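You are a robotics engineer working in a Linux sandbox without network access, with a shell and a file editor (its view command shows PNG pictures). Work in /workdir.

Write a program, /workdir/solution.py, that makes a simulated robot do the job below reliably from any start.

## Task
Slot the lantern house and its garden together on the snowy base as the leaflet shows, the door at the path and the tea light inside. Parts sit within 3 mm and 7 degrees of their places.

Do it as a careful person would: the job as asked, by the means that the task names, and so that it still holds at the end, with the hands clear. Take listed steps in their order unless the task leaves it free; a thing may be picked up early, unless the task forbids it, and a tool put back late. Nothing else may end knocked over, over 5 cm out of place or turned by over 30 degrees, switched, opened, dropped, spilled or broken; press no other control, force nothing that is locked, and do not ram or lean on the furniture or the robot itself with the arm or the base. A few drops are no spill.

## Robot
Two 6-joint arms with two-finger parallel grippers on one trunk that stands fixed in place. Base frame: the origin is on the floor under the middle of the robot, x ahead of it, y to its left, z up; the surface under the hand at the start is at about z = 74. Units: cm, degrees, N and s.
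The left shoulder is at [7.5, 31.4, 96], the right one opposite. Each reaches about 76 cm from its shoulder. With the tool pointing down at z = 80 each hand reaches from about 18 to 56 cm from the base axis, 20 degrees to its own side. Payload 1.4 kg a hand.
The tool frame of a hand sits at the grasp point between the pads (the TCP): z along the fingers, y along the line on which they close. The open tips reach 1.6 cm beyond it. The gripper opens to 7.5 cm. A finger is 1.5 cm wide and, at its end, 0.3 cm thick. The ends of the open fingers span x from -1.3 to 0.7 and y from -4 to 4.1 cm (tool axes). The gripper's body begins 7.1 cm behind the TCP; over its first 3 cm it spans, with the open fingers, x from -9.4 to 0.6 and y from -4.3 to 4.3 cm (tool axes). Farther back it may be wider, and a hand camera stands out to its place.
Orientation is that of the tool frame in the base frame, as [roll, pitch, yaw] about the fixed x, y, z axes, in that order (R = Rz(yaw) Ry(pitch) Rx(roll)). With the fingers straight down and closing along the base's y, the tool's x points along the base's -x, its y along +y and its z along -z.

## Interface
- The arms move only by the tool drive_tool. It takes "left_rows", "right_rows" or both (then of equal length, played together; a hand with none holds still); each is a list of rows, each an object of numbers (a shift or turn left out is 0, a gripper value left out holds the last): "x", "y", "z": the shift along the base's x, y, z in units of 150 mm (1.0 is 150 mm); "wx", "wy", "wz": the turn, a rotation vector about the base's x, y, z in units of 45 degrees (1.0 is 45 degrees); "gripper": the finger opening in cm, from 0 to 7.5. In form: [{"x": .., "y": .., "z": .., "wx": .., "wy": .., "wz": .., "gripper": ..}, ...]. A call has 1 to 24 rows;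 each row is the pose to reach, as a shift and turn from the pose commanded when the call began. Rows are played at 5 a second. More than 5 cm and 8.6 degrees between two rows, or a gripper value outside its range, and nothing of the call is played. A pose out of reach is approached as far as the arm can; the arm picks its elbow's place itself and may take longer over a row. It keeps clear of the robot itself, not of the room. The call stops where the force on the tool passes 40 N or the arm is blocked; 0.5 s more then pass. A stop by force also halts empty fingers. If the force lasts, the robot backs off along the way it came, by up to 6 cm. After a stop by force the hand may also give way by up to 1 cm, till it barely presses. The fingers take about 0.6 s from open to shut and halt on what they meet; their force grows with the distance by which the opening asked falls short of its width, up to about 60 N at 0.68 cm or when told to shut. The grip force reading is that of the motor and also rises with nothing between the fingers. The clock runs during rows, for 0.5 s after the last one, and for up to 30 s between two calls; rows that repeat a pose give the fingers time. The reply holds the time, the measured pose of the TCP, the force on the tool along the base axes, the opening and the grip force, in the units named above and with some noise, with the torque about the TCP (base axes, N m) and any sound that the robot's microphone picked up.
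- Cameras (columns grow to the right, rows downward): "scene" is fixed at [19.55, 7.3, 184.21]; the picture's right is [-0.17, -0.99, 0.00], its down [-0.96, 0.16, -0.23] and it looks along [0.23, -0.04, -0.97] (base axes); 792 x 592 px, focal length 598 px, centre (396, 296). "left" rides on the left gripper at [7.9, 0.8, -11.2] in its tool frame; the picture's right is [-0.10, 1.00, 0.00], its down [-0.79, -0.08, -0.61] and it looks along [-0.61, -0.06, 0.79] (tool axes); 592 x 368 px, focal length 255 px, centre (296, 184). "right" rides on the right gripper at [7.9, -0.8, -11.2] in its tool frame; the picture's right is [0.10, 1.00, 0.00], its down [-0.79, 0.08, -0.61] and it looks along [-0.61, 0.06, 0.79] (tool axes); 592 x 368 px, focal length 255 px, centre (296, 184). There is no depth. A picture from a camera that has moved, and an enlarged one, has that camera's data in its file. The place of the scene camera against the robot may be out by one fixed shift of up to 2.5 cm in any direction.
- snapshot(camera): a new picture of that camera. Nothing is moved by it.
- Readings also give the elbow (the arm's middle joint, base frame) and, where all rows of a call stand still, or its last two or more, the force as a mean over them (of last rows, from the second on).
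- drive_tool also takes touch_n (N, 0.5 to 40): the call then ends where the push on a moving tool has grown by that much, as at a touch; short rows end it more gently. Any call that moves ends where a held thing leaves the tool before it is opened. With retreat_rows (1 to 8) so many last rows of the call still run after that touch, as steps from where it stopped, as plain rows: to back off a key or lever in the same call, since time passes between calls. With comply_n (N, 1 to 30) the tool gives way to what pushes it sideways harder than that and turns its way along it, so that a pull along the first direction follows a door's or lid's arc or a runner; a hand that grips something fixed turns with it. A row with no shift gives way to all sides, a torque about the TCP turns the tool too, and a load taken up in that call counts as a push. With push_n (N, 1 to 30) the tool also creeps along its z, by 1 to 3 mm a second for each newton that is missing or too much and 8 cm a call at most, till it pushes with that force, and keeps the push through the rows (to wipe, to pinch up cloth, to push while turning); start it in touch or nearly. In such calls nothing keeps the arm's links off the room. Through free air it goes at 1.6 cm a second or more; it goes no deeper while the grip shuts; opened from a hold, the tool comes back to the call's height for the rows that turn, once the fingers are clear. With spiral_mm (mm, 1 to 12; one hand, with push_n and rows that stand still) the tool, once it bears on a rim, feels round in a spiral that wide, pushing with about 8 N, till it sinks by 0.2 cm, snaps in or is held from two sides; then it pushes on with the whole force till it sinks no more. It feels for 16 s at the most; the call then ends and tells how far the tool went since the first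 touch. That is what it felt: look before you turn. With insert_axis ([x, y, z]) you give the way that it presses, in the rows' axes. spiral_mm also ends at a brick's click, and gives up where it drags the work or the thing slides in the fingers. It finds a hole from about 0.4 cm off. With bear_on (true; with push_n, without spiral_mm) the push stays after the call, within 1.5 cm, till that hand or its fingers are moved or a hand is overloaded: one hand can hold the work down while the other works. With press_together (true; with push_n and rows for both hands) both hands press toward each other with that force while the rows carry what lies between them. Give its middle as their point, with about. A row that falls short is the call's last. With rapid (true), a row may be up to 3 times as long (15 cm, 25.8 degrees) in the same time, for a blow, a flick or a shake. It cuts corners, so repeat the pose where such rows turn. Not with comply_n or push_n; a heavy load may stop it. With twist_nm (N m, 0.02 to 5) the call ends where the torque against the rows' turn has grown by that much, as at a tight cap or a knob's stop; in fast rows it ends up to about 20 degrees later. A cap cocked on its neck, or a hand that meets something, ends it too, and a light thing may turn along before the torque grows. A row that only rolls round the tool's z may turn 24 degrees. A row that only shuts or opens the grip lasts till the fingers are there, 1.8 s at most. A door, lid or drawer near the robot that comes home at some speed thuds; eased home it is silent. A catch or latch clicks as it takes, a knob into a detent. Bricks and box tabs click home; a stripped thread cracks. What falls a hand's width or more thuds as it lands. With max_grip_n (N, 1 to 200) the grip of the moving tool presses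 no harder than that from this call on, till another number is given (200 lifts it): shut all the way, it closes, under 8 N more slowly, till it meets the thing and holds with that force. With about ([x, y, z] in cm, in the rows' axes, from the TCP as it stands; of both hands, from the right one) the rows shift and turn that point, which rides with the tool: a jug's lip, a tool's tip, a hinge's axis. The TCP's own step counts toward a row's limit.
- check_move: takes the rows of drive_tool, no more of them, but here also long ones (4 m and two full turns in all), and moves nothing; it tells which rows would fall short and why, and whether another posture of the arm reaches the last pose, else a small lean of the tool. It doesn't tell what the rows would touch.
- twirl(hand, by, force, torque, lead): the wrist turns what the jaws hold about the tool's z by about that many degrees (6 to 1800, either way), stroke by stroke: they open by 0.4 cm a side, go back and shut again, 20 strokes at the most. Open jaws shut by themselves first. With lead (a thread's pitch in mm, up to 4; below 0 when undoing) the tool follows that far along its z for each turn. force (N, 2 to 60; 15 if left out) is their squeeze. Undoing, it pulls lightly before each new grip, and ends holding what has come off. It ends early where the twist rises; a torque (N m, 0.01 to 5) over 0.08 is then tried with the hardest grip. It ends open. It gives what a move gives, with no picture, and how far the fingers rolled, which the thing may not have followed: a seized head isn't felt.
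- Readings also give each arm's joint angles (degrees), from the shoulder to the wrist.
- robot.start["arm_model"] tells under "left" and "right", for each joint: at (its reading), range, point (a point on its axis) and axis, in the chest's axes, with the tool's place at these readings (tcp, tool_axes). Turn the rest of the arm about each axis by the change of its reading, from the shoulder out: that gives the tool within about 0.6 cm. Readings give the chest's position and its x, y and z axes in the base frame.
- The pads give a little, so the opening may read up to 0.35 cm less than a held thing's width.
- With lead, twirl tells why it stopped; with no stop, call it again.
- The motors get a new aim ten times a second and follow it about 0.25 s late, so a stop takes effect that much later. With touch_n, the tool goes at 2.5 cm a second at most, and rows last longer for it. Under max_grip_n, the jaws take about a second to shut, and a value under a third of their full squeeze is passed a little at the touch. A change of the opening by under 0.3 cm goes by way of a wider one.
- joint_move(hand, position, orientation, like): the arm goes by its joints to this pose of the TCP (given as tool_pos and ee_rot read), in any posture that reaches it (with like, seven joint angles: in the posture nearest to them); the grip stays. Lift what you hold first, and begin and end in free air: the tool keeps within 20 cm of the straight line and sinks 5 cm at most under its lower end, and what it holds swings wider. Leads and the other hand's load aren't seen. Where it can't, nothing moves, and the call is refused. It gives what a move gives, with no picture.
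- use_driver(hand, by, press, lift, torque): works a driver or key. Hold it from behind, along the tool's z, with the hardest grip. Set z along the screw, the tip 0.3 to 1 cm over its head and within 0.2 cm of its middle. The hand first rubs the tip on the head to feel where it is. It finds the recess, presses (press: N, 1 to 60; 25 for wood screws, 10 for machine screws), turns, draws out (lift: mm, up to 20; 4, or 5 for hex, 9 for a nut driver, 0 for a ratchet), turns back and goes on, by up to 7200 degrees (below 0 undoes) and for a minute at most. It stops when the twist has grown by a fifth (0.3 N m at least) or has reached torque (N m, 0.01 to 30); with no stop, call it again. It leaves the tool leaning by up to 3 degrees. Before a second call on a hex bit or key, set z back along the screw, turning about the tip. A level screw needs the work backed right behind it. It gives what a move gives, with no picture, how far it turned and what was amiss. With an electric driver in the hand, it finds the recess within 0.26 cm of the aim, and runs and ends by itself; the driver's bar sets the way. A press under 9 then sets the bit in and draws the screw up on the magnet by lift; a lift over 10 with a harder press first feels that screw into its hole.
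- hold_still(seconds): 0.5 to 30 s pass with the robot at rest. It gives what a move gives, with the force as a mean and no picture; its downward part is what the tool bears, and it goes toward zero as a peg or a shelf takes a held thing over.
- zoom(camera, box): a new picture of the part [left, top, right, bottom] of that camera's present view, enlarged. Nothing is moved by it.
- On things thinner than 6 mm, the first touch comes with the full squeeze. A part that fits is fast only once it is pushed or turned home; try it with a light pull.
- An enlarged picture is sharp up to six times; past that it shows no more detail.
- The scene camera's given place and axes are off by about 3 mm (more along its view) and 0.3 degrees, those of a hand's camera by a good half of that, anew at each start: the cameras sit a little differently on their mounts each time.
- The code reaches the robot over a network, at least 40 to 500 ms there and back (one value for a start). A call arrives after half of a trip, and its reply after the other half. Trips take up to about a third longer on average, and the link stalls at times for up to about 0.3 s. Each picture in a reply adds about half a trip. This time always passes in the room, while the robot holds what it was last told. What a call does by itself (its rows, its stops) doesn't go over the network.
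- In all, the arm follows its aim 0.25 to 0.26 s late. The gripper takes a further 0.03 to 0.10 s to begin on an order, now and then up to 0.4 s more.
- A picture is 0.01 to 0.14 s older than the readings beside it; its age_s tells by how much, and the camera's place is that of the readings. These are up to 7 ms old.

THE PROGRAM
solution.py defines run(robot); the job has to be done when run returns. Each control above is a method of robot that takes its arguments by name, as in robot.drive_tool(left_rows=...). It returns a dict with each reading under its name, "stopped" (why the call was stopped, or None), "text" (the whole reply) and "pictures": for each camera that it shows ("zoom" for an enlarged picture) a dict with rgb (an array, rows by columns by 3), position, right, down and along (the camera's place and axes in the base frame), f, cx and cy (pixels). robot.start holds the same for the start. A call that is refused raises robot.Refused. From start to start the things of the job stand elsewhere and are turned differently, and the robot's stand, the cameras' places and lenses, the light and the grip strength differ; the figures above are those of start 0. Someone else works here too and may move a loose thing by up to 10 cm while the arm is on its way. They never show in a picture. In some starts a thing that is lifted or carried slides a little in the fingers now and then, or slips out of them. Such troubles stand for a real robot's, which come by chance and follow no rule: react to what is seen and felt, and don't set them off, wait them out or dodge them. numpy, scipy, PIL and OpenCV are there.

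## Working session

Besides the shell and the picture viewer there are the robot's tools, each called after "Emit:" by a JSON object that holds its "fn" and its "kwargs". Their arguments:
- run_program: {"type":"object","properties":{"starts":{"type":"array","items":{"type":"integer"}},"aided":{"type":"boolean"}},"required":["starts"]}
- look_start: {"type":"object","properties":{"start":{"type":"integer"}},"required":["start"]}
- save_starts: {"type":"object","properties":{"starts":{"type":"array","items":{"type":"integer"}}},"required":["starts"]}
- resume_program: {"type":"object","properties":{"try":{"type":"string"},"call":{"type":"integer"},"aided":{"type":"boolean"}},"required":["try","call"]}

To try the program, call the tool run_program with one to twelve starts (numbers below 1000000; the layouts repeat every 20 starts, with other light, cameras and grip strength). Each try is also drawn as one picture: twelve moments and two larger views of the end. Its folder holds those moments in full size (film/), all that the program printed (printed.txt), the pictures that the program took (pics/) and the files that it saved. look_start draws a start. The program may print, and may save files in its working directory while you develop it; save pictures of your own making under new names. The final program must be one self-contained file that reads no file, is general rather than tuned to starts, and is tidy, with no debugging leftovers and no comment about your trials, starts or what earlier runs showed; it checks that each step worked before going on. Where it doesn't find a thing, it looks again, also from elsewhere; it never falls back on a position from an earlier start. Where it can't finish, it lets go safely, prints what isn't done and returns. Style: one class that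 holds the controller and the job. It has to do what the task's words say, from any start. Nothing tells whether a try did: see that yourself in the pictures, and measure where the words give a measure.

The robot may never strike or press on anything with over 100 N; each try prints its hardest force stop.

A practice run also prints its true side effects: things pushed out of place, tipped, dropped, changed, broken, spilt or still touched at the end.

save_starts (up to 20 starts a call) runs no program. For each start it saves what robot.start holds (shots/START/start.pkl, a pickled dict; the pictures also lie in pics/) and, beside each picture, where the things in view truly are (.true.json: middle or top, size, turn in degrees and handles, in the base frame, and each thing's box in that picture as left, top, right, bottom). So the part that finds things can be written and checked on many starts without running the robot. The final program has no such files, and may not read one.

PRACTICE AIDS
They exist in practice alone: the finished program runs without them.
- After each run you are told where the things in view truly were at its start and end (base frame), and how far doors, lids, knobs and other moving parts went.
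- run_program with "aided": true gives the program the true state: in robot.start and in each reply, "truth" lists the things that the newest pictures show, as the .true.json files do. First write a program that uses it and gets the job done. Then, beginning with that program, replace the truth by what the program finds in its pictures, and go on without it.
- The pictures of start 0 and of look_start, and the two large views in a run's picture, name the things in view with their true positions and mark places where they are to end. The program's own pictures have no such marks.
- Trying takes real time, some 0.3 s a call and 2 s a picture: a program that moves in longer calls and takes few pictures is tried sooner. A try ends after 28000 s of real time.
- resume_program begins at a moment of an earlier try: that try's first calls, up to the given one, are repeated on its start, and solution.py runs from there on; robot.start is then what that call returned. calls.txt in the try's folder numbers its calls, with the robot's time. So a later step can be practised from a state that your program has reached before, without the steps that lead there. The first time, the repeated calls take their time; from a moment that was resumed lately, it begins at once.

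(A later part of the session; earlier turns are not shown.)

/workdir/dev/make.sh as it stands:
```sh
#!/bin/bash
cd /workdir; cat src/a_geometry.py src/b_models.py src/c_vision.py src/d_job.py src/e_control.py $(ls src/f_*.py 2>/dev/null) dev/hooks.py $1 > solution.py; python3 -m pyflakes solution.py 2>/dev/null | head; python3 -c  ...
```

```bash
cd /workdir; cat src/e_control.py
```

```text
# ------------------------------------------------------------------------------- the controller

# What is unknown of each arm: its joints' zeros, their passing play, and the pose of its shoulder.
JOINT_ZEROS, JOINT_PLAY = [1.5, 1.0, 1.5, 3.5, 2.0, 2.0], [0.12, 0.12, 0.18, 0.25, 0.25, 0.15]
SHOULDER_POSE, STAND_POSE, JITTER = [1.2, 0.4, 0.6, 0.4, 0.9, 0.1], [20, 20, 10], np.repeat([0.03, 0.08], 3)
# Hand poses in the robot's frame, for the left side: x, y, z, heading, tilt.
PARK, AGAINST_WALL = (23, 47, 100, 0, 5), (30, 47, 102, 0, 30)
OUTLOOKS = [(26, 22, 100, -25, 0), (42, 20, 100, -10, 10), (30, 20, 99, -70, 0), (36, 12, 98, 45, 10)]
WATCH_POSTS = [(x, y, 97) for x in (24, 35, 46) for y in (26, 38)]
GRIP_FORCE, TOUCH, LET_GO, STRETCHED, NO_WAY = 35, 7, 1.1, 30, 1e3
FUMBLES = [(0, 0), (0, 0), (0, 0.12), (0, -0.12), (0.12, 0), (-0.12, 0)]
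FITS, MISFITS, SURE_LEAD = 0.55, 0.3, 12


class Builder:
    """Holds the robot, what is known of the things around it, and the job."""

    def __init__(self, robot):
        self.robot, self.reply = robot, robot.start
        self.errors = np.r_[-ARM_REACH, np.zeros(38)]
        self.doubt = np.diag(np.square(STAND_POSE + 2 * (JOINT_ZEROS + JOINT_PLAY + SHOULDER_POSE)))
        self.board, self.trunk = thing('board', board_shape()), thing('trunk', trunk_shape())
        self.leaflet = thing('leaflet', leaflet_shape(), shift(20, 0, TABLE_Z))
        self.parts = {item.name: item for item in make_parts()}
        self.base = self.parts['base']
        self.arms = [self.make_arm(hand, 3 + 18 * i) for i, hand in enumerate(SIDE)]
        self.frames = {**self.parts, 'board': self.board}
        self.update_arms()

    def make_arm(self, hand, first):
        tool = thing(hand + ' hand', hand_shape())
        mount = inv(self.reading(hand)) @ camera_pose(self.reply['pictures'][hand])
        return Record(hand=hand, first=first, tool=tool, mount=mount, camera=thing('camera', None, mount, tool),
                      fingers=[thing('finger', finger_shape(side), parent=tool) for side in (1, -1)],
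                      command=self.reading(hand), read=self.reading(hand), gap=0.0, load=None, width=0.0, parked=False)

    # ---- where the hands truly are

    def reading(self, hand):
        pose = shift(*self.reply[hand + '_tool_pos'])
        pose[:3, :3] = Rotation.from_euler('xyz', self.reply[hand + '_ee_rot'], degrees=True).as_matrix()
        return pose

    @staticmethod
    def arm_errors(arm, errors):
        """The true place of the arm's foot, and what is to be added to its joint readings."""
        own = errors[..., arm.first:arm.first + 18]
        shoulder = shift(SHOULDER_X, SIDE[arm.hand] * SHOULDER_Y, SHOULDER_Z)
        stand = planar(errors[..., 0], errors[..., 1], -BOARD_OVER_FLOOR, errors[..., 2])
        return stand @ shoulder @ from_vector(own[..., 12:]) @ inv(shoulder), own[..., :6] + own[..., 6:12]

    def true_pose(self, arm, joints, errors=None):
        foot, offsets = self.arm_errors(arm, self.errors if errors is None else errors)
        return foot @ forward(arm.hand, joints + offsets)

    def joints_for(self, arm, poses):
        foot, offsets = self.arm_errors(arm, self.errors)
        return inverse(arm.hand, inv(foot) @ poses) - offsets

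    def margin(self, arm, poses):
        """Degrees to spare in the joints at these poses."""
        joints = self.joints_for(arm, poses)
        true_elbow = joints[..., 2] + self.arm_errors(arm, self.errors)[1][2]
        return np.minimum(joint_margin(joints), true_elbow - JOINT_LOW[2])

    def aim(self, arm):
        return self.true_pose(arm, inverse(arm.hand, arm.command))

    def update_arms(self):
        self.trunk.pose = planar(*self.errors[:2], -BOARD_OVER_FLOOR, self.errors[2])
        for arm in self.arms:
            arm.gap = self.reply[arm.hand + '_finger_gap']
            arm.tool.pose = self.true_pose(arm, inverse(arm.hand, arm.read))
            for finger, side in zip(arm.fingers, (1, -1)):
                finger.pose = shift(y=side * arm.gap / 2)

    def sensitivity(self, arm):
        """The predicted pose of the hand and its derivative by the errors."""
        steps = np.vstack([np.zeros(39), np.eye(39) * 0.01])
        poses = self.true_pose(arm, inverse(arm.hand, arm.read), self.errors + steps)
        return poses[0], to_vector(inv(poses[0]) @ poses[1:]).T / 0.01

    def hand_doubt(self, arm):
        slope = self.sensitivity(arm)[1]
        return slope @ self.doubt @ slope.T + np.diag(JITTER ** 2)

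    def learn(self, arm, covariance):
        """Corrects the arm's errors by the pose in which the hand has just been seen (a Kalman step)."""
        before = self.errors
        for _ in range(4):
            (predicted, slope), expected = self.sensitivity(arm), self.hand_doubt(arm)
            miss = to_vector(inv(predicted) @ arm.tool.pose) + slope @ (self.errors - before)
            gain = self.doubt @ slope.T @ np.linalg.inv(expected)
            self.errors = before + gain @ miss
        self.doubt = self.doubt - gain @ (expected - covariance) @ gain.T

    def forget_play(self, arm, distance):
        play, keep = np.arange(arm.first + 6, arm.first + 12), np.ones(39)
        keep[play] = np.exp(-0.1 - distance / 12)
        self.errors, self.doubt = self.errors * keep, self.doubt * np.outer(keep, keep)
        self.doubt[play, play] += (1 - keep[play] ** 2) * np.square(JOINT_PLAY)

    # ---- moving

    def call(self, arm, rows, **options):
        self.reply = self.robot.drive_tool(**{arm.hand + '_rows': rows}, **options)
        for each in self.arms:
            each.read = self.reading(each.hand)
        self.update_arms()
        return self.reply['stopped']

    def play(self, arm, joints, **options):
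        """Drives through these joint angles, one row each. Returns why it stopped, if it did."""
        commands = forward(arm.hand, joints)
        self.forget_play(arm, apart(arm.command, commands[-1])[0])
        arm.parked = False
        for chunk in np.array_split(commands, (len(commands) + 23) // 24):
            steps = np.c_[(chunk - arm.command)[:, :3, 3] / 15, to_vector(chunk @ inv(arm.command))[:, 3:] / 45]
            stopped = self.call(arm, [dict(zip(('x', 'y', 'z', 'wx', 'wy', 'wz'), row)) for row in steps.tolist()], **options)
            arm.command = arm.read if stopped or 'out of reach' in self.reply['text'] else chunk[-1]
            if arm.load and arm.gap < max(arm.width - 0.7, 0.08) or arm.load and 'left the tool' in (stopped or ''):
                item, arm.load = arm.load, None
                item.parent, item.known = None, False
                raise InterruptedError(f'the {item.name} slipped out of the fingers')
            if stopped:
                return stopped
        return None

    def move(self, arm, goal, step=1.0, **options):
        """Goes straight to a true pose, by that many cm a row."""
        start = self.aim(arm)
        joints = self.joints_for(arm, between(start, goal, row_shares(start, goal, step, 3 * step)))
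        return self.play(arm, joints.clip(JOINT_LOW, JOINT_HIGH), **options)

    def swing(self, arm, goal):
        """Goes evenly in the joints to these angles."""
        fine = np.linspace(inverse(arm.hand, arm.command), goal, 21)
        poses = forward(arm.hand, fine)
        distance, angle = apart(poses[:-1], poses[1:])
        count = int(np.ceil(20 * max(distance.max() / 3.0, angle.max() / 7.5, 1e-3)))
        if self.play(arm, np.linspace(fine[0], goal, count + 1)[1:]):
            raise InterruptedError(f'the {arm.hand} arm was stopped on its way')

    def set_fingers(self, arm, opening, force=GRIP_FORCE):
        return self.call(arm, [{'gripper': float(min(opening, 7.5))}], max_grip_n=force)

    def things(self):
        hands = [piece for arm in self.arms for piece in [arm.tool] + arm.fingers]
        return hands + [item for item in self.parts.values() if item.known] + [self.board, self.leaflet, self.trunk]

    def obstacles(self, arm, *besides):
        return [item for item in self.things()
                if not rides_on(item, arm.tool) and not any(item is other for other in besides)]

    @staticmethod
    def room(bodies, others):
        """The least gap between the bodies, each a shape with a series of poses, and the others or the table."""
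        gaps = [apply(poses, model.corners)[..., 2].min(1) - TABLE_Z for model, poses in bodies]
        gaps += [clearance(model, poses, other.shape, world(other)) for model, poses in bodies for other in others]
        return np.min(gaps, 0)

    @staticmethod
    def hand_bodies(arm, poses, gap):
        return [(arm.tool.shape, poses)] + [(finger.shape, poses @ shift(y=side * gap / 2))
                                            for finger, side in zip(arm.fingers, (1, -1))]

    def moving_bodies(self, arm, poses):
        load = [(arm.load.shape, poses @ arm.load.pose)] if arm.load else []
        return self.hand_bodies(arm, poses, arm.gap) + load

    def other(self, arm):
        return self.arms[arm is self.arms[0]]

    def within_limits(self, arm, poses):
        return self.joints_for(arm, poses).clip(JOINT_LOW + 1, JOINT_HIGH - 1)

    def travel(self, arm, goal, alone=True):
        """Takes the hand over everything in the way to a true pose, or as near to it as the arm reaches."""
        if alone:
            self.park(self.other(arm))
        ends = np.array([self.aim(arm), self.true_pose(arm, self.within_limits(arm, goal))])
        lowest = np.min([apply(poses, model.corners)[..., 2].min(1) for model, poses in self.moving_bodies(arm, ends)], 0)
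        near = norm(ends[0, :2, 3] - ends[1, :2, 3]) < 7 and apart(*ends)[1] < 20
        best = (-np.inf, None)
        for level in (0, 10.5, 14.5, 18, 22)[0 if near else 1:]:
            over = self.within_limits(arm, raised(ends, np.maximum(level - lowest, 0)))
            corners = np.array([inverse(arm.hand, arm.command), *over, self.within_limits(arm, goal)])
            poses = self.true_pose(arm, np.vstack([np.linspace(a, b, count) for a, b, count
                                                   in zip(corners, corners[1:], (6, 30, 6))]))
            gaps = self.room(self.moving_bodies(arm, poses), self.obstacles(arm))
            need = np.min([gap + 0.15 * apart(end, poses)[0] for gap, end in zip(gaps[[0, -1]], ends)], 0)
            best = max(best, ((gaps - np.minimum(need, 1.8)).min(), corners), key=lambda trial: trial[0])
            if best[0] > -0.3:
                break
        if best[0] < -1.5:
            raise InterruptedError(f'the {arm.hand} hand has no free way')
        for before, corner in zip(best[1], best[1][1:]):
            if abs(corner - before).max() > 0.3:
                self.swing(arm, corner)

    @staticmethod
    def own_side(arm, place):
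        """Joint angles for a place of the left hand, or for its mirror image."""
        x, y, z, heading, tilt = place
        return inverse(arm.hand, hand_pose(x, SIDE[arm.hand] * y, z, SIDE[arm.hand] * heading, tilt))

    def park(self, arm):
        if not arm.parked:
            self.travel(arm, self.true_pose(arm, self.own_side(arm, PARK)), alone=False)
            arm.parked = True

    # ---- looking

    def close_up(self, arm, view, points):
        box = zoom_box(view, points)
        return make_view(self.robot.zoom(camera=arm.hand, box=box)['pictures']['zoom'], arm.camera)

    def picture(self, arm):
        picture = self.robot.snapshot(camera=arm.hand)['pictures'][arm.hand]
        arm.read = camera_pose(picture) @ inv(arm.mount)
        self.update_arms()
        return make_view(picture, arm.camera)

    def fit_camera(self, arm):
        """Finds how the camera sits on the hand, from the outline of the fingers."""
        self.set_fingers(arm, 7.5)
        wide = self.picture(arm)
        views = [wide, self.close_up(arm, wide, apply(arm.tool.pose, [(0, -5, 1.6), (0, 5, 1.6)]))]
        things, free = [arm.tool] + arm.fingers, freedom(arm.camera, [0.25] * 3 + [0.2] * 3)
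        search(wide, things, arm.fingers, free, 1000)
        refine(views, things, arm.fingers, [free], (8, 4, 3))

    def landmarks(self):
        return [self.board] + [item for item in self.parts.values() if item.known]

    def loose_things(self):
        return [item for item in self.parts.values() if item.known and not item.parent and not self.in_rack(item)]

    @staticmethod
    def in_rack(item):
        return item.flat and not item.parent and tilt_of(item.pose) < 20

    def freedom_of(self, item, factor=1):
        if any(item is arm.load for arm in self.arms):
            spread = [0.1 * factor, 0.03, 0.1 * factor, 0.5, 1.5 * factor, 0.5]
            return freedom(item, spread, world(item.parent) @ shift(z=1.2))
        if item is self.base:
            return upright_freedom(item, 0.2 * factor, 0, 0, 0.7 * factor)
        if item.flat and tilt_of(world(item)) < 30:
            return freedom(item, np.array([0.06, 0.03, 0.12 if item.parent else 0.01, 1.0, 0.8, 0.5]) * factor)
        return upright_freedom(item, 0.2 * factor, 0.1 * factor, 1.5 * factor, 2.0 * factor)

    def register(self, arm, view, loose):
        """Fits the hand and the loose things to a wide view. Returns the hand's freedom, or None if nothing fits."""
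        things, wanted, doubt = self.things(), self.landmarks(), self.hand_doubt(arm)
        hand, vagueness = freedom(arm.tool, doubt), np.sqrt(np.trace(doubt[3:, 3:]))
        freedoms = [hand] + [self.freedom_of(item) for item in loose]
        if vagueness > 3:
            fit_board(view, hand)
        starts = [(free.item, free.item.pose) for free in freedoms]
        for attempt in range(6 if vagueness > 3 else 3):
            if attempt or vagueness > 0.8:
                spread = np.linalg.inv(np.linalg.inv(doubt * 4 ** attempt) + np.diag(np.repeat([1.5, 2.5], 3) ** -2))
                search(view, things, wanted, freedom(arm.tool, spread), 3000)
            hand.covariance = refine([view], things, wanted, freedoms, (8, 4))[:6, :6]
            agreed, amount = np.sum([(item.share * item.amount, item.amount) for item in wanted], 0)
            if agreed > 25 and max(agreed / amount, self.board.share - 0.08) > (0.62 if vagueness > 1.5 else 0.5):
                return hand
            for item, pose in starts:
                item.pose = pose
        self.update_arms()
        return None

    def look(self, arm, loose, points=None):
        """Takes a picture, and a close-up of the points, and fits the hand's pose and the loose things' to them.
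        Returns the wide view, or None if it shows too little that is known."""
        view = self.picture(arm)
        hand = self.register(arm, view, [item for item in loose if points is None or not item.parent])
        if hand is None:
            return None
        if points is not None:
            things, wanted = self.things(), self.landmarks()
            views, view.enlarged = [view, self.close_up(arm, view, points)], np.array(zoom_box(view, points))
            hand.covariance = refine(views, things, wanted, [hand] + [self.freedom_of(item) for item in loose])[:6, :6]
            for item in loose:
                if item.share < 0.65 and item.amount > 20 and not edge_on(view, item):
                    self.look_harder(views, item)
            view.enlarged = None
        self.learn(arm, hand.covariance)
        return view

    def look_harder(self, views, item):
        """Tries whether the item fits better a little way off."""
        best = (evidence(item) + 0.15 * item.amount, item.pose, item.share, item.amount)
        start = item.pose
        for factor in (3, 7):
            item.pose = start
            search(views[-1], self.things(), [item], self.freedom_of(item, factor), 1000)
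            refine(views, self.things(), [item], [self.freedom_of(item, 2)])
            if item.share > FITS:
                best = max(best, (evidence(item), item.pose, item.share, item.amount), key=lambda fit: fit[0])
        _, item.pose, item.share, item.amount = best

    def check(self, arm, loose, points):
        """A close look that must find the first of the loose things, and the base if that is among them, in place."""
        if self.look(arm, loose, points) is None:
            raise InterruptedError(f'the {arm.hand} camera did not find its bearings')
        for item in loose:
            if (item is loose[0] or item is self.base) and item.share < MISFITS and item.amount > 30:
                raise InterruptedError(f'the {item.name} is not where it was')

    def watch(self, arm, item, pose):
        """Brings the other hand to where it best sees the face of the item at this pose. Returns that arm."""
        other, points = self.other(arm), apply(pose, item.shape.skin[::4])
        spots = apply(self.trunk.pose, np.array(WATCH_POSTS) * (1, SIDE[other.hand], 1))
        ways = points.mean(0) - spots
        tilts = np.degrees(np.arctan2(norm(ways[:, :2], axis=1) + 12, 6 - ways[:, 2])) - 27
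        posts = hand_pose(*spots.T, np.degrees(np.arctan2(ways[:, 1], ways[:, 0])), tilts.clip(5, 45))
        screens = [each for each in self.obstacles(other) if each is not item]
        merits = []
        for post, way in zip(posts, ways):
            view = Record(camera=thing('camera', pose=post @ other.camera.pose), f=1.0, centre=np.zeros(2))
            depth = cast(view, screens, project(view, points))[0]
            seen = np.mean(depth > apply(inv(view.camera.pose), points)[:, 2] - 0.3)
            facing = min(abs(way @ pose[:3, 1]) / norm(way), 0.6) if item.flat or item.twin == 180 else 0.6
            merits.append(seen * facing - norm(way) / 500)
        crowded = norm(spots[:, :2] - arm.tool.pose[:2, 3], axis=1) < 24
        merits = np.array(merits) - self.reach_cost(other, posts, 0) / 50 - crowded * NO_WAY
        if merits.max() < -1:
            raise InterruptedError(f'the {other.hand} hand has no place to watch from')
        if other.gap < 7:
            self.set_fingers(other, 7.5)
        self.travel(other, posts[merits.argmax()], alone=False)
        return other

    def on_table(self, points):
        ahead = apply(inv(self.trunk.pose), points)[:, 0]
        before_leaflet = apply(inv(self.leaflet.pose), points)
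        return ((ahead > 18.5) & (abs(points[:, 0]) < 35) & (abs(points[:, 1]) < 48)
                & ((before_leaflet[:, 0] < 0.5) | (abs(before_leaflet[:, 1]) > 21)))

    def detect(self, arm, view, item):
        """Searches the present view for a thing whose place is not known."""
        others = self.things()
        blind = [other for other in others if not any(other is mark for mark in self.landmarks())]
        for spot in sightings(view, others, item, blind, self.on_table):
            item.pose, item.lead, views = lying(item, spot, 0, item.rests[0]), 0.0, [view]
            if item is not self.base:
                reach = 0.8 * max(item.shape.high - item.shape.low)
                views.append(self.close_up(arm, view, middle(item) + reach * AROUND))
            recognise(views, others + [item], item, spot)
            if item.share > 0.65 and item.amount > 45:
                item.known = True
                return

    def unsure(self, item):
        return item.twin and not item.parent and item.lead < SURE_LEAD

    def survey(self):
        """Looks over the table from several places, till every part has been found."""
        for count, (place, arm) in enumerate((place, arm) for place in OUTLOOKS for arm in self.arms):
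            if not arm.load and arm.gap < 7:
                self.set_fingers(arm, 7.5)
            self.travel(arm, self.true_pose(arm, self.own_side(arm, place)))
            view = self.look(arm, self.loose_things())
            if view is None:
                self.doubt[:3, :3] += np.diag([2.0, 2.0, 3.0]) ** 2
                continue
            if evidence(self.leaflet) < 8:
                search(view, self.things(), [self.leaflet], freedom(self.leaflet, [2.5, 4, 0, 0, 0, 8]), 2000)
                refine([view], self.things(), [self.leaflet], [freedom(self.leaflet, [1, 1, 0, 0, 0, 2])])
            for item in self.loose_things():
                item.known = item.share > MISFITS or item.amount < 12
            for item in self.parts.values():
                if not item.known:
                    self.detect(arm, view, item)
                if item.known and self.unsure(item) and item.amount > 12:
                    compare_twin(self.close_up(arm, view, corners_of(item)), self.things(), item)
            if count >= 3 and all(item.known and not self.unsure(item) for item in self.parts.values()):
                return

    def get_ready(self):
        """Spreads the arms, and finds how the cameras sit."""
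        for arm in self.arms:
            self.swing(arm, np.r_[self.own_side(arm, PARK)[0], inverse(arm.hand, arm.command)[1:]])
        for arm in self.arms:
            self.swing(arm, self.own_side(arm, AGAINST_WALL))
            self.fit_camera(arm)
```

```bash
cd /workdir; cat dev/hooks.py dev/run_steps.py dev/sim.py dev/off.py dev/brief.sh /tmp/plan_all.py
```

```text
# ---- dev hooks
import time, pickle, json, os, traceback
np.set_printoptions(precision=2,suppress=True,linewidth=220)
TRUTH={}
class Tap:
    def __init__(s,r): s.r=r; s.start=r.start; s.Refused=r.Refused; s.n=0; s.pics=0; s.note(r.start)
    def note(s,rep):
        if rep.get('truth'):
            seen={}
            for t in rep['truth']: seen.setdefault(t['name'],[]).append(t)
            TRUTH.update(seen)
        if 'clock' in rep: s.clock=rep['clock']
    def __getattr__(s,k):
        f=getattr(s.r,k)
        def g(**kw):
            rep=f(**kw); s.n+=1; s.pics+=k in('snapshot','zoom'); s.note(rep)
            if k=='drive_tool':
                extra=[l for l in rep['text'].split('\n') if l.strip() and not l.startswith(('left_','right_','chest','clock')) and 'joints allow' not in l]
                if extra: log('   !',' | '.join(extra).replace('; the commanded pose is now the measured one','')[:150])
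            return rep
        return g
LOG=open('log.txt','w'); T0=time.time(); TAP=None
def log(*a): print('%4.0f c%d'%(time.time()-T0,TAP.n if TAP else 0),*a,file=LOG,flush=True)
def overlay(view,things,wanted,k=1,spacing=5):
    s=edge_samples(view,things,wanted,spacing)
    im=cv2.resize(np.clip(view.rgb,0,255).astype(np.uint8),None,fx=k,fy=k,interpolation=cv2.INTER_CUBIC)
    if len(s.owner):
        off,mer=edge_peaks(view,s,4); good=((mer>0.25)&(abs(off)<1+np.hypot(.7,.012*view.f/s.depth)[:,None])).any(1)
        for p,g in zip(s.pixels,good): cv2.circle(im,tuple(int(v) for v in np.round((p*k-0.5)*16)),14,(0,255,0) if g else (255,0,255),-1,cv2.LINE_AA,4)
    return im
def dump(b,views,tag,extra=()):
    th=b.things()+[e for e in extra if not e.known]; want=[t for t in th if t is not b.trunk and 'hand' not in t.name]
    im=np.hstack([overlay(v,th,want,1.5) for v in views])
    cv2.imwrite('o%03d_%s.jpg'%(TAP.n,tag.replace(' ','_')),im[...,::-1],[1,88])
def state(b,views,tag):
    d={k:v for k,v in vars(b).items() if k not in('robot','reply')}; d['reply']={k:v for k,v in b.reply.items() if k not in('pictures',)}
    vs=[Record(camera=v.camera,f=v.f,centre=v.centre,rgb=v.rgb.astype(np.uint8)) for v in views]
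    import gzip; pickle.dump((d,vs,dict(TRUTH)),gzip.open('s%03d_%s.pk'%(TAP.n,tag.replace(' ','_')),'wb',1))
KEY={'base':'snowy base','tea light':'battery tea light','roof':'folded roof','fence':'picket fence','gable':'gable wall','tabbed half':'tabbed tree half','pointed half':'pointed tree half','leaflet':'lantern house leaflet'}
BOARD={}
def truth_frame(robot):
    tr=robot.start.get('truth')
    if not tr: return
    g=lambda n:[t for t in tr if n in t['name']]
    if g('door') and len(g('gable'))==2:
        d=np.array(g('door')[0]['centre'][:2]); m=np.mean([t['centre'][:2] for t in g('gable')],0); v=d-m; yaw=np.degrees(np.arctan2(v[1],v[0])-np.arctan2(40.6,-3))
        BOARD['pose']=planar(*(d+m)/2,74.9,yaw)@shift(10.5,-1.2); return
    if not g('board'): return
    b=g('board')[0]; yaw=b['yaw']+90
    if g('door') and len(g('gable'))==2:
        v=np.array(g('door')[0]['centre'][:2])-np.mean([t['centre'][:2] for t in g('gable')],0); yaw=np.degrees(np.arctan2(v[1],v[0])-np.arctan2(40.6,-3))
    BOARD['pose']=planar(*b['centre'][:2],74.9,yaw)
def versus(item):
    if not BOARD: return ''
    n=item.name.replace('first ','').replace('second ',''); L=TRUTH.get(KEY.get(n,n),[])
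    if not L: return 'no truth'
    c=middle(item); P=apply(inv(BOARD['pose']),[t['centre'] for t in L]); i=norm(P-c,axis=1).argmin(); t=L[i]
    return 'err %s yaw %.1f/%.1f tilt %.1f/%s'%(c-P[i],yaw_of(world(item)),wrap(t['yaw']-yaw_of(BOARD['pose'])),tilt_of(world(item)),t['tilt'])
def patch(name,after):
    f=getattr(Builder,name)
    def g(self,*a,**k):
        t=time.time(); r=f(self,*a,**k); after(self,r,time.time()-t,*a,**k); return r
    setattr(Builder,name,g)
_look=Builder.look; VIEWS=[]
patch('picture',lambda s,r,t,*a:VIEWS.__setitem__(slice(None),[r])); patch('close_up',lambda s,r,t,*a:VIEWS.append(r))
def look(self,arm,loose,points=None):
    t=time.time(); p=arm.tool.pose.copy(); before=[world(i) for i in loose]
    if SAVE: pre=pickle.dumps(({k:v for k,v in vars(self).items() if k not in('robot','reply')},arm.hand,[i.name for i in loose],points))
    r=_look(self,arm,loose,points)
    log('  look',arm.hand,r is not None,to_vector(inv(p)@arm.tool.pose),'board %.2f/%d'%(self.board.share,self.board.amount))
    for i,w in zip(loose,before):
        if i.amount>5: log('      ',i.name,'%.2f/%d'%(i.share,i.amount),to_vector(inv(w)@world(i)),versus(i))
    if SAVE:
        import gzip; pickle.dump((pre,{k:v for k,v in self.reply.items() if k!='pictures'},arm.read,[dict(f=v.f,cx=v.centre[0],cy=v.centre[1],rgb=cv2.imencode('.png',v.rgb.astype(np.uint8))[1]) for v in VIEWS],dict(TRUTH),BOARD),gzip.open('l%03d.pk'%TAP.n,'wb',1))
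    return r
Builder.look=look
_rec=recognise
def recognise(views,things,item,spot):
    t=time.time()
    _rec(views,things,item,spot); log('  recognise',item.name,spot,'%.2f/%d'%(item.share,item.amount),versus(item),'%.1fs'%(time.time()-t))
_tw=compare_twin
def compare_twin(view,things,item):
    _tw(view,things,item); log('  twin',item.name,'lead %.0f %.2f/%d'%(item.lead,item.share,item.amount),versus(item))
patch('fit_camera',lambda s,r,t,arm:log('camera',arm.hand,to_vector(arm.camera.pose@inv(arm.mount)),np.array([f.share for f in arm.fingers])))
SAVE=True
def begin(robot):
    global TAP,B
    truth_frame(robot); TAP=Tap(robot); B=Builder(TAP); return B
def final(b):
    out=[]
    B0=TRUTH.get('snowy base')
    if not B0: return
    P=planar(*B0[0]['centre'][:2],77.1,B0[0]['yaw'])
    for st in STEPS:
        it=b.parts[st.name]; n=st.name.replace('first ','').replace('second ',''); L=TRUTH.get(KEY.get(n,n),[])
        seat=(ROOF_SEAT if st.on=='roof' else np.eye(4))@st.seats[0]; c=apply(seat,[(it.shape.low+it.shape.high)/2])[0]
        if not L: out.append(st.name+' ?'); continue
        Q=apply(inv(P),[t['centre'] for t in L])-c; i=norm(Q,axis=1).argmin()
        log('FINAL',st.name,Q[i],'yaw %.0f tilt %s'%(wrap(L[i]['yaw']-B0[0]['yaw']-yaw_of(seat)),L[i]['tilt']))
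def run(robot):
    b=begin(robot)
    try:
        b.build()
        for arm in b.arms: b.park(arm)
        print('BUILT')
    except Exception: log(traceback.format_exc()); print('EXC')
    final(b)
from dev.off import *
import json,glob
def truths(i):
    out={}
    for f in glob.glob('/workdir/shots/%d/pics/*.true.json'%i):
        d=json.load(open(f)); d=d if isinstance(d,list) else d.get('things',d)
        for t in d: out[(t['name'],tuple(np.round(t['centre'],0)))]=t
    return list(out.values())
class R:
    Refused=Exception
def setup(i):
    r=R(); r.start=pickle.load(open('/workdir/shots/%d/start.pkl'%i,'rb')); tr=truths(i); b=Builder(r)
    A=[];Bp=[]
    for t in tr:
        for k,n in (('door wall','door wall'),('window wall','window wall'),('snowman','snowman'),('picket fence','fence')):
            if t['name']==k: A.append(RACKS[n][:2]); Bp.append(t['centre'][:2]); yaw=t['yaw']+90
    g=[t for t in tr if t['name']=='gable wall']
    if len(g)==2: A.append((-9,-19.1)); Bp.append(np.mean([t['centre'][:2] for t in g],0)); yaw=g[0]['yaw']
    bd=[t for t in tr if 'board' in t['name']]
    if A: T=turn('z',yaw); P=shift(*(np.mean(Bp,0)-apply(T,[np.r_[np.mean(A,0),0]])[0,:2]),74.9)@T
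    else: P=planar(*bd[0]['centre'][:2],74.9,bd[0]['yaw']+90); yaw=bd[0]['yaw']+90
    st=inv(P); b.errors[:3]=st[0,3],st[1,3],yaw_of(st); b.update_arms(); b.boardpose=P
    for n,k in (('base','snowy base'),('tea light','battery tea light'),('roof','folded roof'),('chimney','chimney')):
        L=[t for t in tr if t['name']==k]; it=b.parts[n]
        if not L: continue
        t=L[0]; c=apply(st,[t['centre']])[0]; rest=it.rests[0]
        if n=='chimney' and t['tilt']>45: rest=it.rests[1]
        it.pose=lying(it,c[:2],t['yaw']-yaw,rest); it.known=True
    L=[t for t in tr if 'leaflet' in t['name']]
    if L: b.leaflet.pose=st@planar(*L[0]['centre'][:2],74,L[0]['yaw']+90)@shift(-9.6)
    else: b.leaflet.pose=shift(22,0,TABLE_Z)
    for a in b.arms: a.command=a.read=forward(a.hand,b.own_side(a,PARK)); a.parked=True
    b.update_arms(); return b
import sys,gzip,pickle,os; sys.path.insert(0,'/workdir'); os.chdir('/tmp')
import solution as S
from solution import *
class Fake: n=0
S.TAP=Fake(); S.SAVE=False; S.LOG=sys.stdout
def load(f):
    d,vs,tr=pickle.load(gzip.open('/workdir/'+f)); b=Builder.__new__(Builder); vars(b).update(d); S.B=b; S.TRUTH.clear(); S.TRUTH.update(tr)
    views=[make_view(dict(rgb=v.rgb,f=v.f,cx=v.centre[0],cy=v.centre[1]),v.camera) for v in vs]
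    return b,views
def armof(b,views): return [a for a in b.arms if a.camera is views[0].camera][0]
#!/bin/bash
grep -E 'STEP|!|fail|seated|released|False|NO WAY|Error|NOTE' $1/log.txt | cut -c6-${2:-170}
import sys; sys.path.insert(0,'/workdir')
from dev.sim import *
import time
for i in map(int,sys.argv[1:]):
    b=setup(i); t=time.time(); out=[]
    for k in range(5):
        sl=b.plan_slide()
        if sl is None: break
        if sl.blocking:
            c,h,w=b.plan_halt(sl.blocking[0],keep_clear=apply(sl.path,b.base.shape.skin).reshape(-1,3)); out.append('aside %s %.0f'%(sl.blocking[0].name,c))
            if w: sl.blocking[0].pose=w.goal
        else: b.base.pose=sl.path[-1]; out.append('slide %s (%d %d %d)'%(sl.arm.hand[0],*b.base.pose[:2,3].round(),round(yaw_of(b.base.pose))))
    for st in STEPS:
        it=b.parts[st.name]
        if not it.known: out.append('?'); it.known=True; w=None
        else:
            w=b.plan_step(st)
            if not it.flat and (w is None or w.cost>8):
                c,h,d=b.plan_halt(it,st)
                if d and (w is None or c<w.cost): out.append('[%s%.0f]'%(d.arm.hand[0],d.cost)); it.pose=d.goal; w=b.plan_step(st)
            out.append('%s%.1f'%(w.arm.hand[0],w.cost) if w else 'NONE')
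        it.parent=b.parts[st.on]; it.pose=st.seats[0]
    print(i,*out,'%.0fs'%(time.time()-t),flush=True)
```

```bash
cd /workdir; dev/make.sh dev/run_steps.py; cp /tmp/plan_all.py dev/plan_all.py; (python3 dev/plan_all.py 0 1 2 3 4 5 6 7 8 9 > /tmp/pa0.txt 2>&1 &) ; python3 dev/plan_all.py 10 11 12 13 14 15 16 17 18 19 > /tmp/pa1.txt 2>&1; sleep 20; cat /tmp/pa0.txt /tmp/pa1.txt
```

```text
0 slide l (-7 -4 150) NONE l0.6 l0.7 r1.3 r1.0 l2.5 [r8] l0.8 l1.7 l1.0 r3.8 r3.9 l0.9 l0.9 8s
1 slide r (-7 -2 150) l3.3 l0.7 l0.7 r0.8 r0.8 r1.0 l1.3 l1.6 l1.1 r2.2 r2.3 l0.8 l0.7 3s
2 slide l (-7 -2 105) l1.9 l0.8 l0.6 r0.7 r0.9 r4.7 NONE l0.7 l1.1 r2.0 r2.8 l0.9 l0.7 38s
3 l2.0 NONE l0.9 l0.8 l1.1 r2.4 l1.7 l1.5 l0.7 r3.5 NONE l0.6 l0.5 1s
4 slide l (-9 0 120) l2.7 l0.6 l0.6 r0.9 r1.0 r1.4 l1.2 l0.8 l1.0 r2.2 r4.3 l0.8 l0.8 3s
5 slide l (-9 0 120) l4.3 l0.7 l0.6 r0.9 r1.0 [r2] r1.6 r2.0 l0.8 l1.0 r2.3 r4.2 l0.9 l0.9 4s
6 l2.1 l0.8 l0.6 l0.9 l1.4 [r1] l1.6 [l3] l1.6 l1.2 l0.7 r3.7 NONE l0.7 l0.6 5s
7 slide l (-7 0 90) l2.0 l0.8 l0.6 l0.8 l0.8 r4.4 r1.1 l0.6 l0.8 r2.1 l3.5 l0.6 l0.6 3s
8 l3.5 l0.6 l0.7 l0.8 l1.0 l5.4 l1.3 l0.7 l0.7 l3.9 l2.4 l0.6 l0.6 2s
9 aside chimney 1 slide l (-9 0 120) l3.1 l0.7 l0.7 r1.2 r1.5 r5.3 l0.8 l1.7 l1.1 r3.3 r4.8 l1.7 l1.5 5s
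10 l2.0 l0.9 l0.6 l0.7 l0.9 r1.6 [r2] l0.8 l1.4 l0.6 r2.7 l3.4 l0.6 l0.5 3s
11 l1.9 l0.8 l0.6 l0.8 l0.9 r1.0 r1.1 l0.7 l1.1 r4.3 r2.2 l0.6 l0.5 2s
12 l2.0 l0.9 l0.7 r0.9 r0.8 r0.8 NONE l1.6 l1.0 r2.4 r2.4 l0.7 l0.6 13s
13 slide r (-7 0 135) l3.0 l0.7 l0.7 r0.9 r1.0 r1.4 l2.1 l1.9 l1.0 r2.5 r3.4 l1.1 l1.2 4s
14 slide l (-7 0 150) l2.8 l0.7 l0.6 r0.8 r0.8 r2.7 NONE l1.6 l1.1 r2.2 r2.3 l0.9 l0.7 17s
15 slide l (-5 -2 -75) l1.9 l0.9 l0.7 l0.9 r1.0 r1.1 l0.9 l1.1 l0.7 r4.2 r2.2 l0.6 l0.5 3s
16 slide l (-7 -4 150) l2.2 l0.7 l0.7 r0.9 r0.8 r1.2 l2.6 l1.4 l1.1 r2.3 r2.4 l0.7 l0.7 4s
17 slide l (-7 -2 75) slide l (-7 0 150) l3.0 l0.7 l0.7 r2.3 r1.6 [r2] l3.3 NONE l1.8 l1.1 r4.7 r4.8 l4.6 l1.9 9s
18 slide l (-5 0 -45) l2.5 l0.7 l0.8 r1.5 r1.6 r5.0 l1.1 l1.0 NONE r3.8 r3.5 l1.1 l0.8 3s
19 slide l (-1 -6 0) l1.8 NONE l0.8 l0.8 l1.2 r0.8 l0.8 l1.1 l0.8 r2.1 r3.1 l0.7 l0.6 2s
```

Emit:
{"fn": "run_program", "kwargs": {"starts": [8,10,7], "aided": true}}

```text
start 8: the program ran to its end; ended at 580 s after 332 calls; force stops 0; side effects: none; picture: runs/011_start8/film.png
truly, at the start (base frame, cm): snowy base middle [43.5, 17.0, 76.2], turned -90.0 degrees; battery tea light middle [61.0, 43.8, 76.2], turned -84.0 degrees; door wall middle [32.5, 38.5, 78.2], turned -90.0 degrees; window wall middle [38.0, 38.5, 78.2], turned -90.0 degrees; gable wall middle [35.5, 0.5, 79.5], turned 0.0 degrees; gable wall middle [35.5, -4.7, 79.5], turned 0.0 degrees; folded roof middle [38.8, -18.7, 77.9], turned -175.0 degrees; chimney middle [56.6, 27.7, 76.9], turned 109.0 degrees; tabbed tree half middle [43.5, 43.0, 78.8], turned -90.0 degrees; pointed tree half middle [33.5, -10.2, 79.0], turned 0.0 degrees; tabbed tree half middle [43.5, 34.5, 78.8], turned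 -90.0 degrees; pointed tree half middle [42.0, -10.2, 79.0], turned 0.0 degrees; picket fence middle [49.5, 42.5, 76.8], turned -90.0 degrees; snowman middle [49.5, 34.0, 78.1], turned -90.0 degrees; teal project board middle [44.5, 17.0, 74.9], turned -90.0 degrees
truly, at the end (base frame, cm): snowy base middle [43.5, 17.0, 76.2], turned -90.0 degrees; battery tea light middle [45.9, 17.1, 78.8], turned -129.0 degrees; door wall middle [43.2, 17.0, 79.4], turned 90.0 degrees; window wall middle [48.8, 17.1, 79.4], turned 90.0 degrees; gable wall middle [35.6, 4.9, 77.0], turned 0.0 degrees; gable wall middle [35.5, -4.7, 79.5], turned 0.0 degrees; folded roof middle [38.8, -18.9, 77.9], turned -175.0 degrees; chimney middle [56.6, 27.7, 76.9], turned 110.0 degrees; tabbed tree half middle [43.5, 43.0, 78.8], turned -90.0 degrees; pointed tree half middle [33.5, -10.2, 79.0], turned 0.0 degrees; tabbed tree half middle [43.5, 34.5, 78.8], turned -90.0 degrees; pointed tree half middle [42.0, -10.2, 79.0], turned 0.0 degrees; picket fence middle [49.5, 42.5, 76.8], turned -90.0 degrees; snowman middle [49.5, 34.0, 78.1], turned -90.0 degrees; teal project board middle [44.5, 17.0, 74.9], turned -90.0 degrees
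the first gable slipped out of the fingers; looking again
no hand can bring the first gable to its place; looking again
no hand can bring the first gable to its place; looking again
no hand can bring the first gable to its place; looking again
no hand can bring the first gable to its place; looking again
no hand can bring the first gable to its place; looking again
no hand can bring the first gable to its place; looking again
EXC

start 10: the program ran to its end; ended at 714 s after 415 calls; force stops 0; side effects: lantern roof is still touched; picture: runs/011_start10/film.png
truly, at the start (base frame, cm): snowy base middle [34.5, 12.1, 76.2], turned 19.0 degrees; battery tea light middle [52.4, 15.7, 76.6], turned 118.0 degrees; door wall middle [26.5, 33.5, 78.2], turned -89.0 degrees; window wall middle [32.0, 33.6, 78.2], turned -89.0 degrees; gable wall middle [30.1, -4.5, 79.5], turned 1.0 degrees; gable wall middle [30.2, -9.7, 79.5], turned 1.0 degrees; folded roof middle [41.8, -23.5, 77.9], turned -58.0 degrees; chimney middle [59.3, -12.8, 76.0], turned 92.0 degrees; tabbed tree half middle [37.5, 38.1, 78.8], turned -89.0 degrees; pointed tree half middle [28.2, -15.2, 79.0], turned 1.0 degrees; tabbed tree half middle [37.6, 29.6, 78.8], turned -89.0 degrees; pointed tree half middle [36.7, -15.1, 79.0], turned 1.0 degrees; picket fence middle [43.5, 37.7, 76.8], turned -89.0 degrees; snowman middle [43.6, 29.2, 78.1], turned -89.0 degrees; teal project board middle [38.8, 12.2, 74.9], turned -89.0 degrees; lantern house leaflet middle [69.2, 14.9, 87.3], turned -96.0 degrees
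truly, at the end (base frame, cm): snowy base middle [34.5, 12.1, 76.2], turned 19.0 degrees; battery tea light middle [33.8, 14.5, 78.8], turned -116.0 degrees; door wall middle [34.6, 11.8, 79.4], turned -161.0 degrees; window wall middle [32.8, 17.1, 79.4], turned -161.0 degrees; gable wall middle [30.3, 13.3, 81.7], turned -71.0 degrees; gable wall middle [37.1, 15.6, 81.7], turned -71.0 degrees; folded roof middle [41.1, -20.5, 95.6], turned 10.0 degrees; chimney middle [59.3, -12.8, 76.0], turned 92.0 degrees; tabbed tree half middle [37.5, 38.1, 78.8], turned -89.0 degrees; tabbed tree half middle [37.6, 29.6, 78.8], turned -89.0 degrees; pointed tree half middle [36.7, -15.1, 79.0], turned 1.0 degrees; picket fence middle [43.5, 37.7, 76.8], turned -89.0 degrees; snowman middle [43.6, 29.2, 78.1], turned -89.0 degrees; teal project board middle [38.8, 12.2, 74.9], turned -89.0 degrees
the roof is not where it was; looking again
the left hand has no place to watch from; looking again
the left hand has no place to watch from; looking again
the left hand has no place to watch from; looking again
the left hand has no place to watch from; looking again
the left hand has no place to watch from; looking again
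the left hand has no place to watch from; looking again
EXC

start 7: the program ran to its end; ended at 722 s after 415 calls; force stops 0; side effects: lantern roof is still touched; picture: runs/011_start7/film.png
truly, at the start (base frame, cm): snowy base middle [45.7, 12.8, 76.2], turned 96.0 degrees; battery tea light middle [51.3, 34.7, 76.6], turned 57.0 degrees; door wall middle [27.5, 33.5, 78.2], turned -90.0 degrees; window wall middle [33.0, 33.5, 78.2], turned -90.0 degrees; gable wall middle [30.5, -4.5, 79.5], turned 0.0 degrees; gable wall middle [30.5, -9.7, 79.5], turned 0.0 degrees; folded roof middle [31.6, -23.9, 77.9], turned -164.0 degrees; chimney middle [43.8, -26.7, 76.0], turned -129.0 degrees; tabbed tree half middle [38.5, 38.0, 78.8], turned -90.0 degrees; pointed tree half middle [28.5, -15.2, 79.0], turned 0.0 degrees; tabbed tree half middle [38.5, 29.5, 78.8], turned -90.0 degrees; pointed tree half middle [37.0, -15.2, 79.0], turned 0.0 degrees; picket fence middle [44.5, 37.5, 76.8], turned -90.0 degrees; snowman middle [44.5, 29.0, 78.1], turned -90.0 degrees; teal project board middle [39.5, 12.0, 74.9], turned -90.0 degrees
truly, at the end (base frame, cm): snowy base middle [35.1, 11.8, 76.2], turned 90.0 degrees; battery tea light middle [32.6, 11.9, 78.8], turned -128.0 degrees; door wall middle [35.4, 11.8, 79.4], turned 90.0 degrees; window wall middle [29.8, 11.8, 79.4], turned 90.0 degrees; gable wall middle [32.6, 8.2, 81.7], turned 0.0 degrees; gable wall middle [32.6, 15.4, 81.7], turned 0.0 degrees; folded roof middle [41.1, -19.0, 96.6], turned 102.0 degrees; chimney middle [43.8, -26.7, 76.0], turned -129.0 degrees; tabbed tree half middle [38.5, 38.0, 78.8], turned -90.0 degrees; pointed tree half middle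 [28.5, -15.2, 79.0], turned 0.0 degrees; tabbed tree half middle [38.5, 29.5, 78.8], turned -90.0 degrees; pointed tree half middle [37.0, -15.2, 79.0], turned 0.0 degrees; picket fence middle [44.5, 37.5, 76.8], turned -90.0 degrees; snowman middle [44.5, 29.0, 78.1], turned -90.0 degrees; teal project board middle [39.5, 12.0, 74.9], turned -90.0 degrees; lantern house leaflet middle [71.5, 6.0, 87.3], turned -89.0 degrees
the left hand has no place to watch from; looking again
the left hand has no place to watch from; looking again
the left hand has no place to watch from; looking again
the left hand has no place to watch from; looking again
the left hand has no place to watch from; looking again
the left hand has no place to watch from; looking again
the left hand has no place to watch from; looking again
EXC
```

```bash
cd /workdir; for s in 8 10 7; do echo == $s; dev/brief.sh runs/011_start$s 150; done
```

```text
== 8
c30 STEP tea light base left 3.9 [  0.     0.     1.02   0.   -40.     0.  ]
c77   seated [ 0.13  0.   -0.27  0.09  0.29 -0.22] F [-1.7, 0.2, 5.2]
c83   released [ 0.32 -0.17 -0.22 -0.02 -0.72 -0.59] 0.64
c83 STEP tea light base left 2.3 [  0.     0.     0.79   0.   -10.     0.  ]
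c116   seated [ 0.02  0.02 -0.2  -0.07  0.14  0.39] F [-0.4, -0.2, 6.5]
c122   released [ 0.07 -0.04 -0.17 -0.13 -0.38  0.45] 0.71
c122 STEP door wall base left 0.6 [  0.    0.    4.6   0.   -0.  180. ]
c170   seated [ 0.01 -0.08 -0.23 -0.12 -0.16  0.08] F [1.7, -1.1, 5.1]
c176   released [-0.1  -0.05 -0.2   0.14  0.02 -0.01] 0.71
c176 STEP window wall base left 0.6 [  0.    0.    4.6   0.   -0.  180. ]
c218   seated [ 0.04 -0.03 -0.13 -0.4  -0.02 -0.18] F [0.9, -0.6, 2.4]
c224   released [-0.04 -0.02 -0.17  0.34 -0.11  0.01] 0.68
c224 STEP first gable base left 0.7 [  0.   0.   7.   0. -10.   0.]
c241    ! stopped in row 3 (left hand): the held thing left the tool
c241 NOTE the first gable slipped out of the fingers
c260 NOTE no hand can bring the first gable to its place
c272 NOTE no hand can bring the first gable to its place
c284 NOTE no hand can bring the first gable to its place
c296 NOTE no hand can bring the first gable to its place
c308 NOTE no hand can bring the first gable to its place
c320 NOTE no hand can bring the first gable to its place
aise RuntimeError(f'the {name} could not be put in place')
meError: the first gable could not be put in place
== 10
c36 STEP tea light base left 2.1 [   0.     0.     0.7   -0.    -0.  -105. ]
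c77    ! stopped in row 3 (left hand): the force on the tool changed by as much as was asked; the commanded pose now lies on the row's line, as f
c77   seated [ 0.12  0.06  0.2   0.5  -0.14  0.34] F [1.6, -0.7, 1.3]
c83   released [ 0.18 -0.16 -0.04  0.51 -1.27 -0.37] 0.68
c83 STEP door wall base left 1.0 [  0.    0.    4.6   0.   -0.  180. ]
c125    ! stopped in row 6 (left hand): the force on the tool changed by as much as was asked; the commanded pose now lies on the row's line, as 
c126    ! stopped in row 3 (left hand): the force on the tool changed by as much as was asked; the commanded pose now lies on the row's line, as 
c126   seated [ 0.04 -0.02 -0.03  0.02 -0.18  0.02] F [0.6, -1.1, 2.5]
c132   released [ 0.05 -0.01 -0.05  0.25 -0.09 -0.07] 0.87
c132 STEP window wall base left 0.6 [  0.    0.    4.6   0.   -0.  180. ]
c164    ! stopped in row 5 (left hand): the force on the tool changed by as much as was asked; the commanded pose now lies on the row's line, as 
c165   seated [ 0.02 -0.03 -0.13 -0.21 -0.13 -0.24] F [-2.0, 0.3, 4.1]
c171   released [ 0.02 -0.01 -0.02 -0.16  0.02 -0.16] 0.65
c171 STEP first gable base left 0.7 [  0.   0.   7.   0. -10.   0.]
c211    ! stopped in row 5 (left hand): the force on the tool changed by as much as was asked; the commanded pose now lies on the row's line, as 
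c212    ! stopped in row 3 (left hand): the force on the tool changed by as much as was asked; the commanded pose now lies on the row's line, as 
c212   seated [ 0.11 -0.04 -0.07 -0.06 -0.3  -0.02] F [0.3, -0.8, 1.6]
c218   released [-0.06 -0.02 -0.04  0.03  0.17  0.03] 0.66
c218 STEP second gable base left 0.8 [  0.   0.   7.   0. -10.   0.]
c260    ! stopped in row 6 (left hand): the force on the tool changed by as much as was asked; the commanded pose now lies on the row's line, as 
c261    ! stopped in row 3 (left hand): the force on the tool changed by as much as was asked; the commanded pose now lies on the row's line, as 
c261   seated [ 0.09  0.07 -0.06  0.23 -0.41 -0.15] F [-0.8, -0.4, 1.2]
c267   released [ 0.   -0.   -0.07 -0.18 -0.13 -0.04] 0.72
c267 STEP roof base right 1.6 [ -0.3   0.    5.4   0.  -30.    0. ]
c274 NOTE the roof is not where it was
c290 STEP roof base right 1.6 [ -0.3   0.    5.4   0.  -30.    0. ]
c311 NOTE the left hand has no place to watch from
c325 STEP roof base right 0.3 [ -0.35   0.     5.39   0.   -30.02   0.  ]
c329 NOTE the left hand has no place to watch from
c343 STEP roof base right 0.3 [ -0.35   0.     5.39   0.   -30.02   0.  ]
c347 NOTE the left hand has no place to watch from
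c361 STEP roof base right 0.3 [ -0.35   0.     5.39   0.   -30.02   0.  ]
c365 NOTE the left hand has no place to watch from
c379 STEP roof base right 0.3 [ -0.35   0.     5.39   0.   -30.02   0.  ]
c383 NOTE the left hand has no place to watch from
c397 STEP roof base right 0.3 [ -0.35   0.     5.39   0.   -30.02   0.  ]
c401 NOTE the left hand has no place to watch from
aise RuntimeError(f'the {name} could not be put in place')
meError: the roof could not be put in place
== 7
c33 STEP slide left [ 6.15  0.65  2.27 -0.03 -0.   96.17] [-5.   0.   2.2 -0.  -0.  90. ] []
c59 STEP tea light base left 2.1 [  0.    0.    0.7   0.   -0.  120. ]
c106    ! stopped in row 5 (left hand): the force on the tool changed by as much as was asked; the commanded pose now lies on the row's line, as 
c107   seated [-0.04  0.03 -0.24  0.2   0.26  0.14] F [0.5, -1.0, 6.7]
c113   released [ 0.06 -0.14 -0.03 -0.87 -0.51 -0.53] 0.66
c113 STEP door wall base left 0.8 [  0.    0.    4.6   0.   -0.  180. ]
c147    ! stopped in row 5 (left hand): the force on the tool changed by as much as was asked; the commanded pose now lies on the row's line, as 
c148   seated [ 0.02  0.01 -0.09  0.16 -0.15  0.23] F [-1.8, 0.5, 7.3]
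c154   released [ 0.    0.   -0.   -0.06  0.01  0.04] 0.70
c154 STEP window wall base left 0.6 [  0.    0.    4.6   0.   -0.  180. ]
c187    ! stopped in row 5 (left hand): the force on the tool changed by as much as was asked; the commanded pose now lies on the row's line, as 
c188    ! stopped in row 3 (left hand): the force on the tool changed by as much as was asked; the commanded pose now lies on the row's line, as 
c188   seated [-0.06  0.04  0.02  0.27  0.02  0.21] F [0.9, -1.0, 1.7]
c194   released [ 0. -0.  0.  0.  0.  0.] 0.56
c194 STEP first gable base left 0.8 [  0.   0.   7.   0. -10.   0.]
c225    ! stopped in row 5 (left hand): the force on the tool changed by as much as was asked; the commanded pose now lies on the row's line, as 
c226    ! stopped in row 3 (left hand): the force on the tool changed by as much as was asked; the commanded pose now lies on the row's line, as 
c226   seated [-0.03 -0.06 -0.04 -0.08  0.05 -0.16] F [0.1, -0.4, 1.7]
c232   released [ 0.02  0.01  0.02 -0.75  0.09 -0.35] 0.84
c232 STEP second gable base left 0.8 [  0.   0.   7.   0. -10.   0.]
c262    ! stopped in row 5 (left hand): the force on the tool changed by as much as was asked; the commanded pose now lies on the row's line, as 
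c263   seated [ 0.02 -0.05 -0.08  0.04  0.03 -0.08] F [1.2, 0.1, 6.7]
c269   released [ 0.03 -0.   -0.01  0.11 -0.08 -0.1 ] 0.88
c269 STEP roof base right 4.5 [ -1.6    0.     5.6  -15.69 -15.69 -89.  ]
c292 NOTE the left hand has no place to watch from
c307 STEP roof base right 0.5 [ -1.6    0.08   5.57 -16.18 -16.18 -88.94]
c311 NOTE the left hand has no place to watch from
c325 STEP roof base right 0.5 [ -1.6    0.08   5.57 -16.18 -16.18 -88.94]
c329 NOTE the left hand has no place to watch from
c343 STEP roof base right 0.5 [ -1.6    0.08   5.57 -16.18 -16.18 -88.94]
c347 NOTE the left hand has no place to watch from
c361 STEP roof base right 0.5 [ -1.6    0.08   5.57 -16.18 -16.18 -88.94]
c365 NOTE the left hand has no place to watch from
c379 STEP roof base right 0.5 [ -1.6    0.08   5.57 -16.18 -16.18 -88.94]
c383 NOTE the left hand has no place to watch from
c397 STEP roof base right 0.5 [ -1.6    0.08   5.57 -16.18 -16.18 -88.94]
c401 NOTE the left hand has no place to watch from
aise RuntimeError(f'the {name} could not be put in place')
meError: the roof could not be put in place
```

View /workdir/runs/011_start8/film.png

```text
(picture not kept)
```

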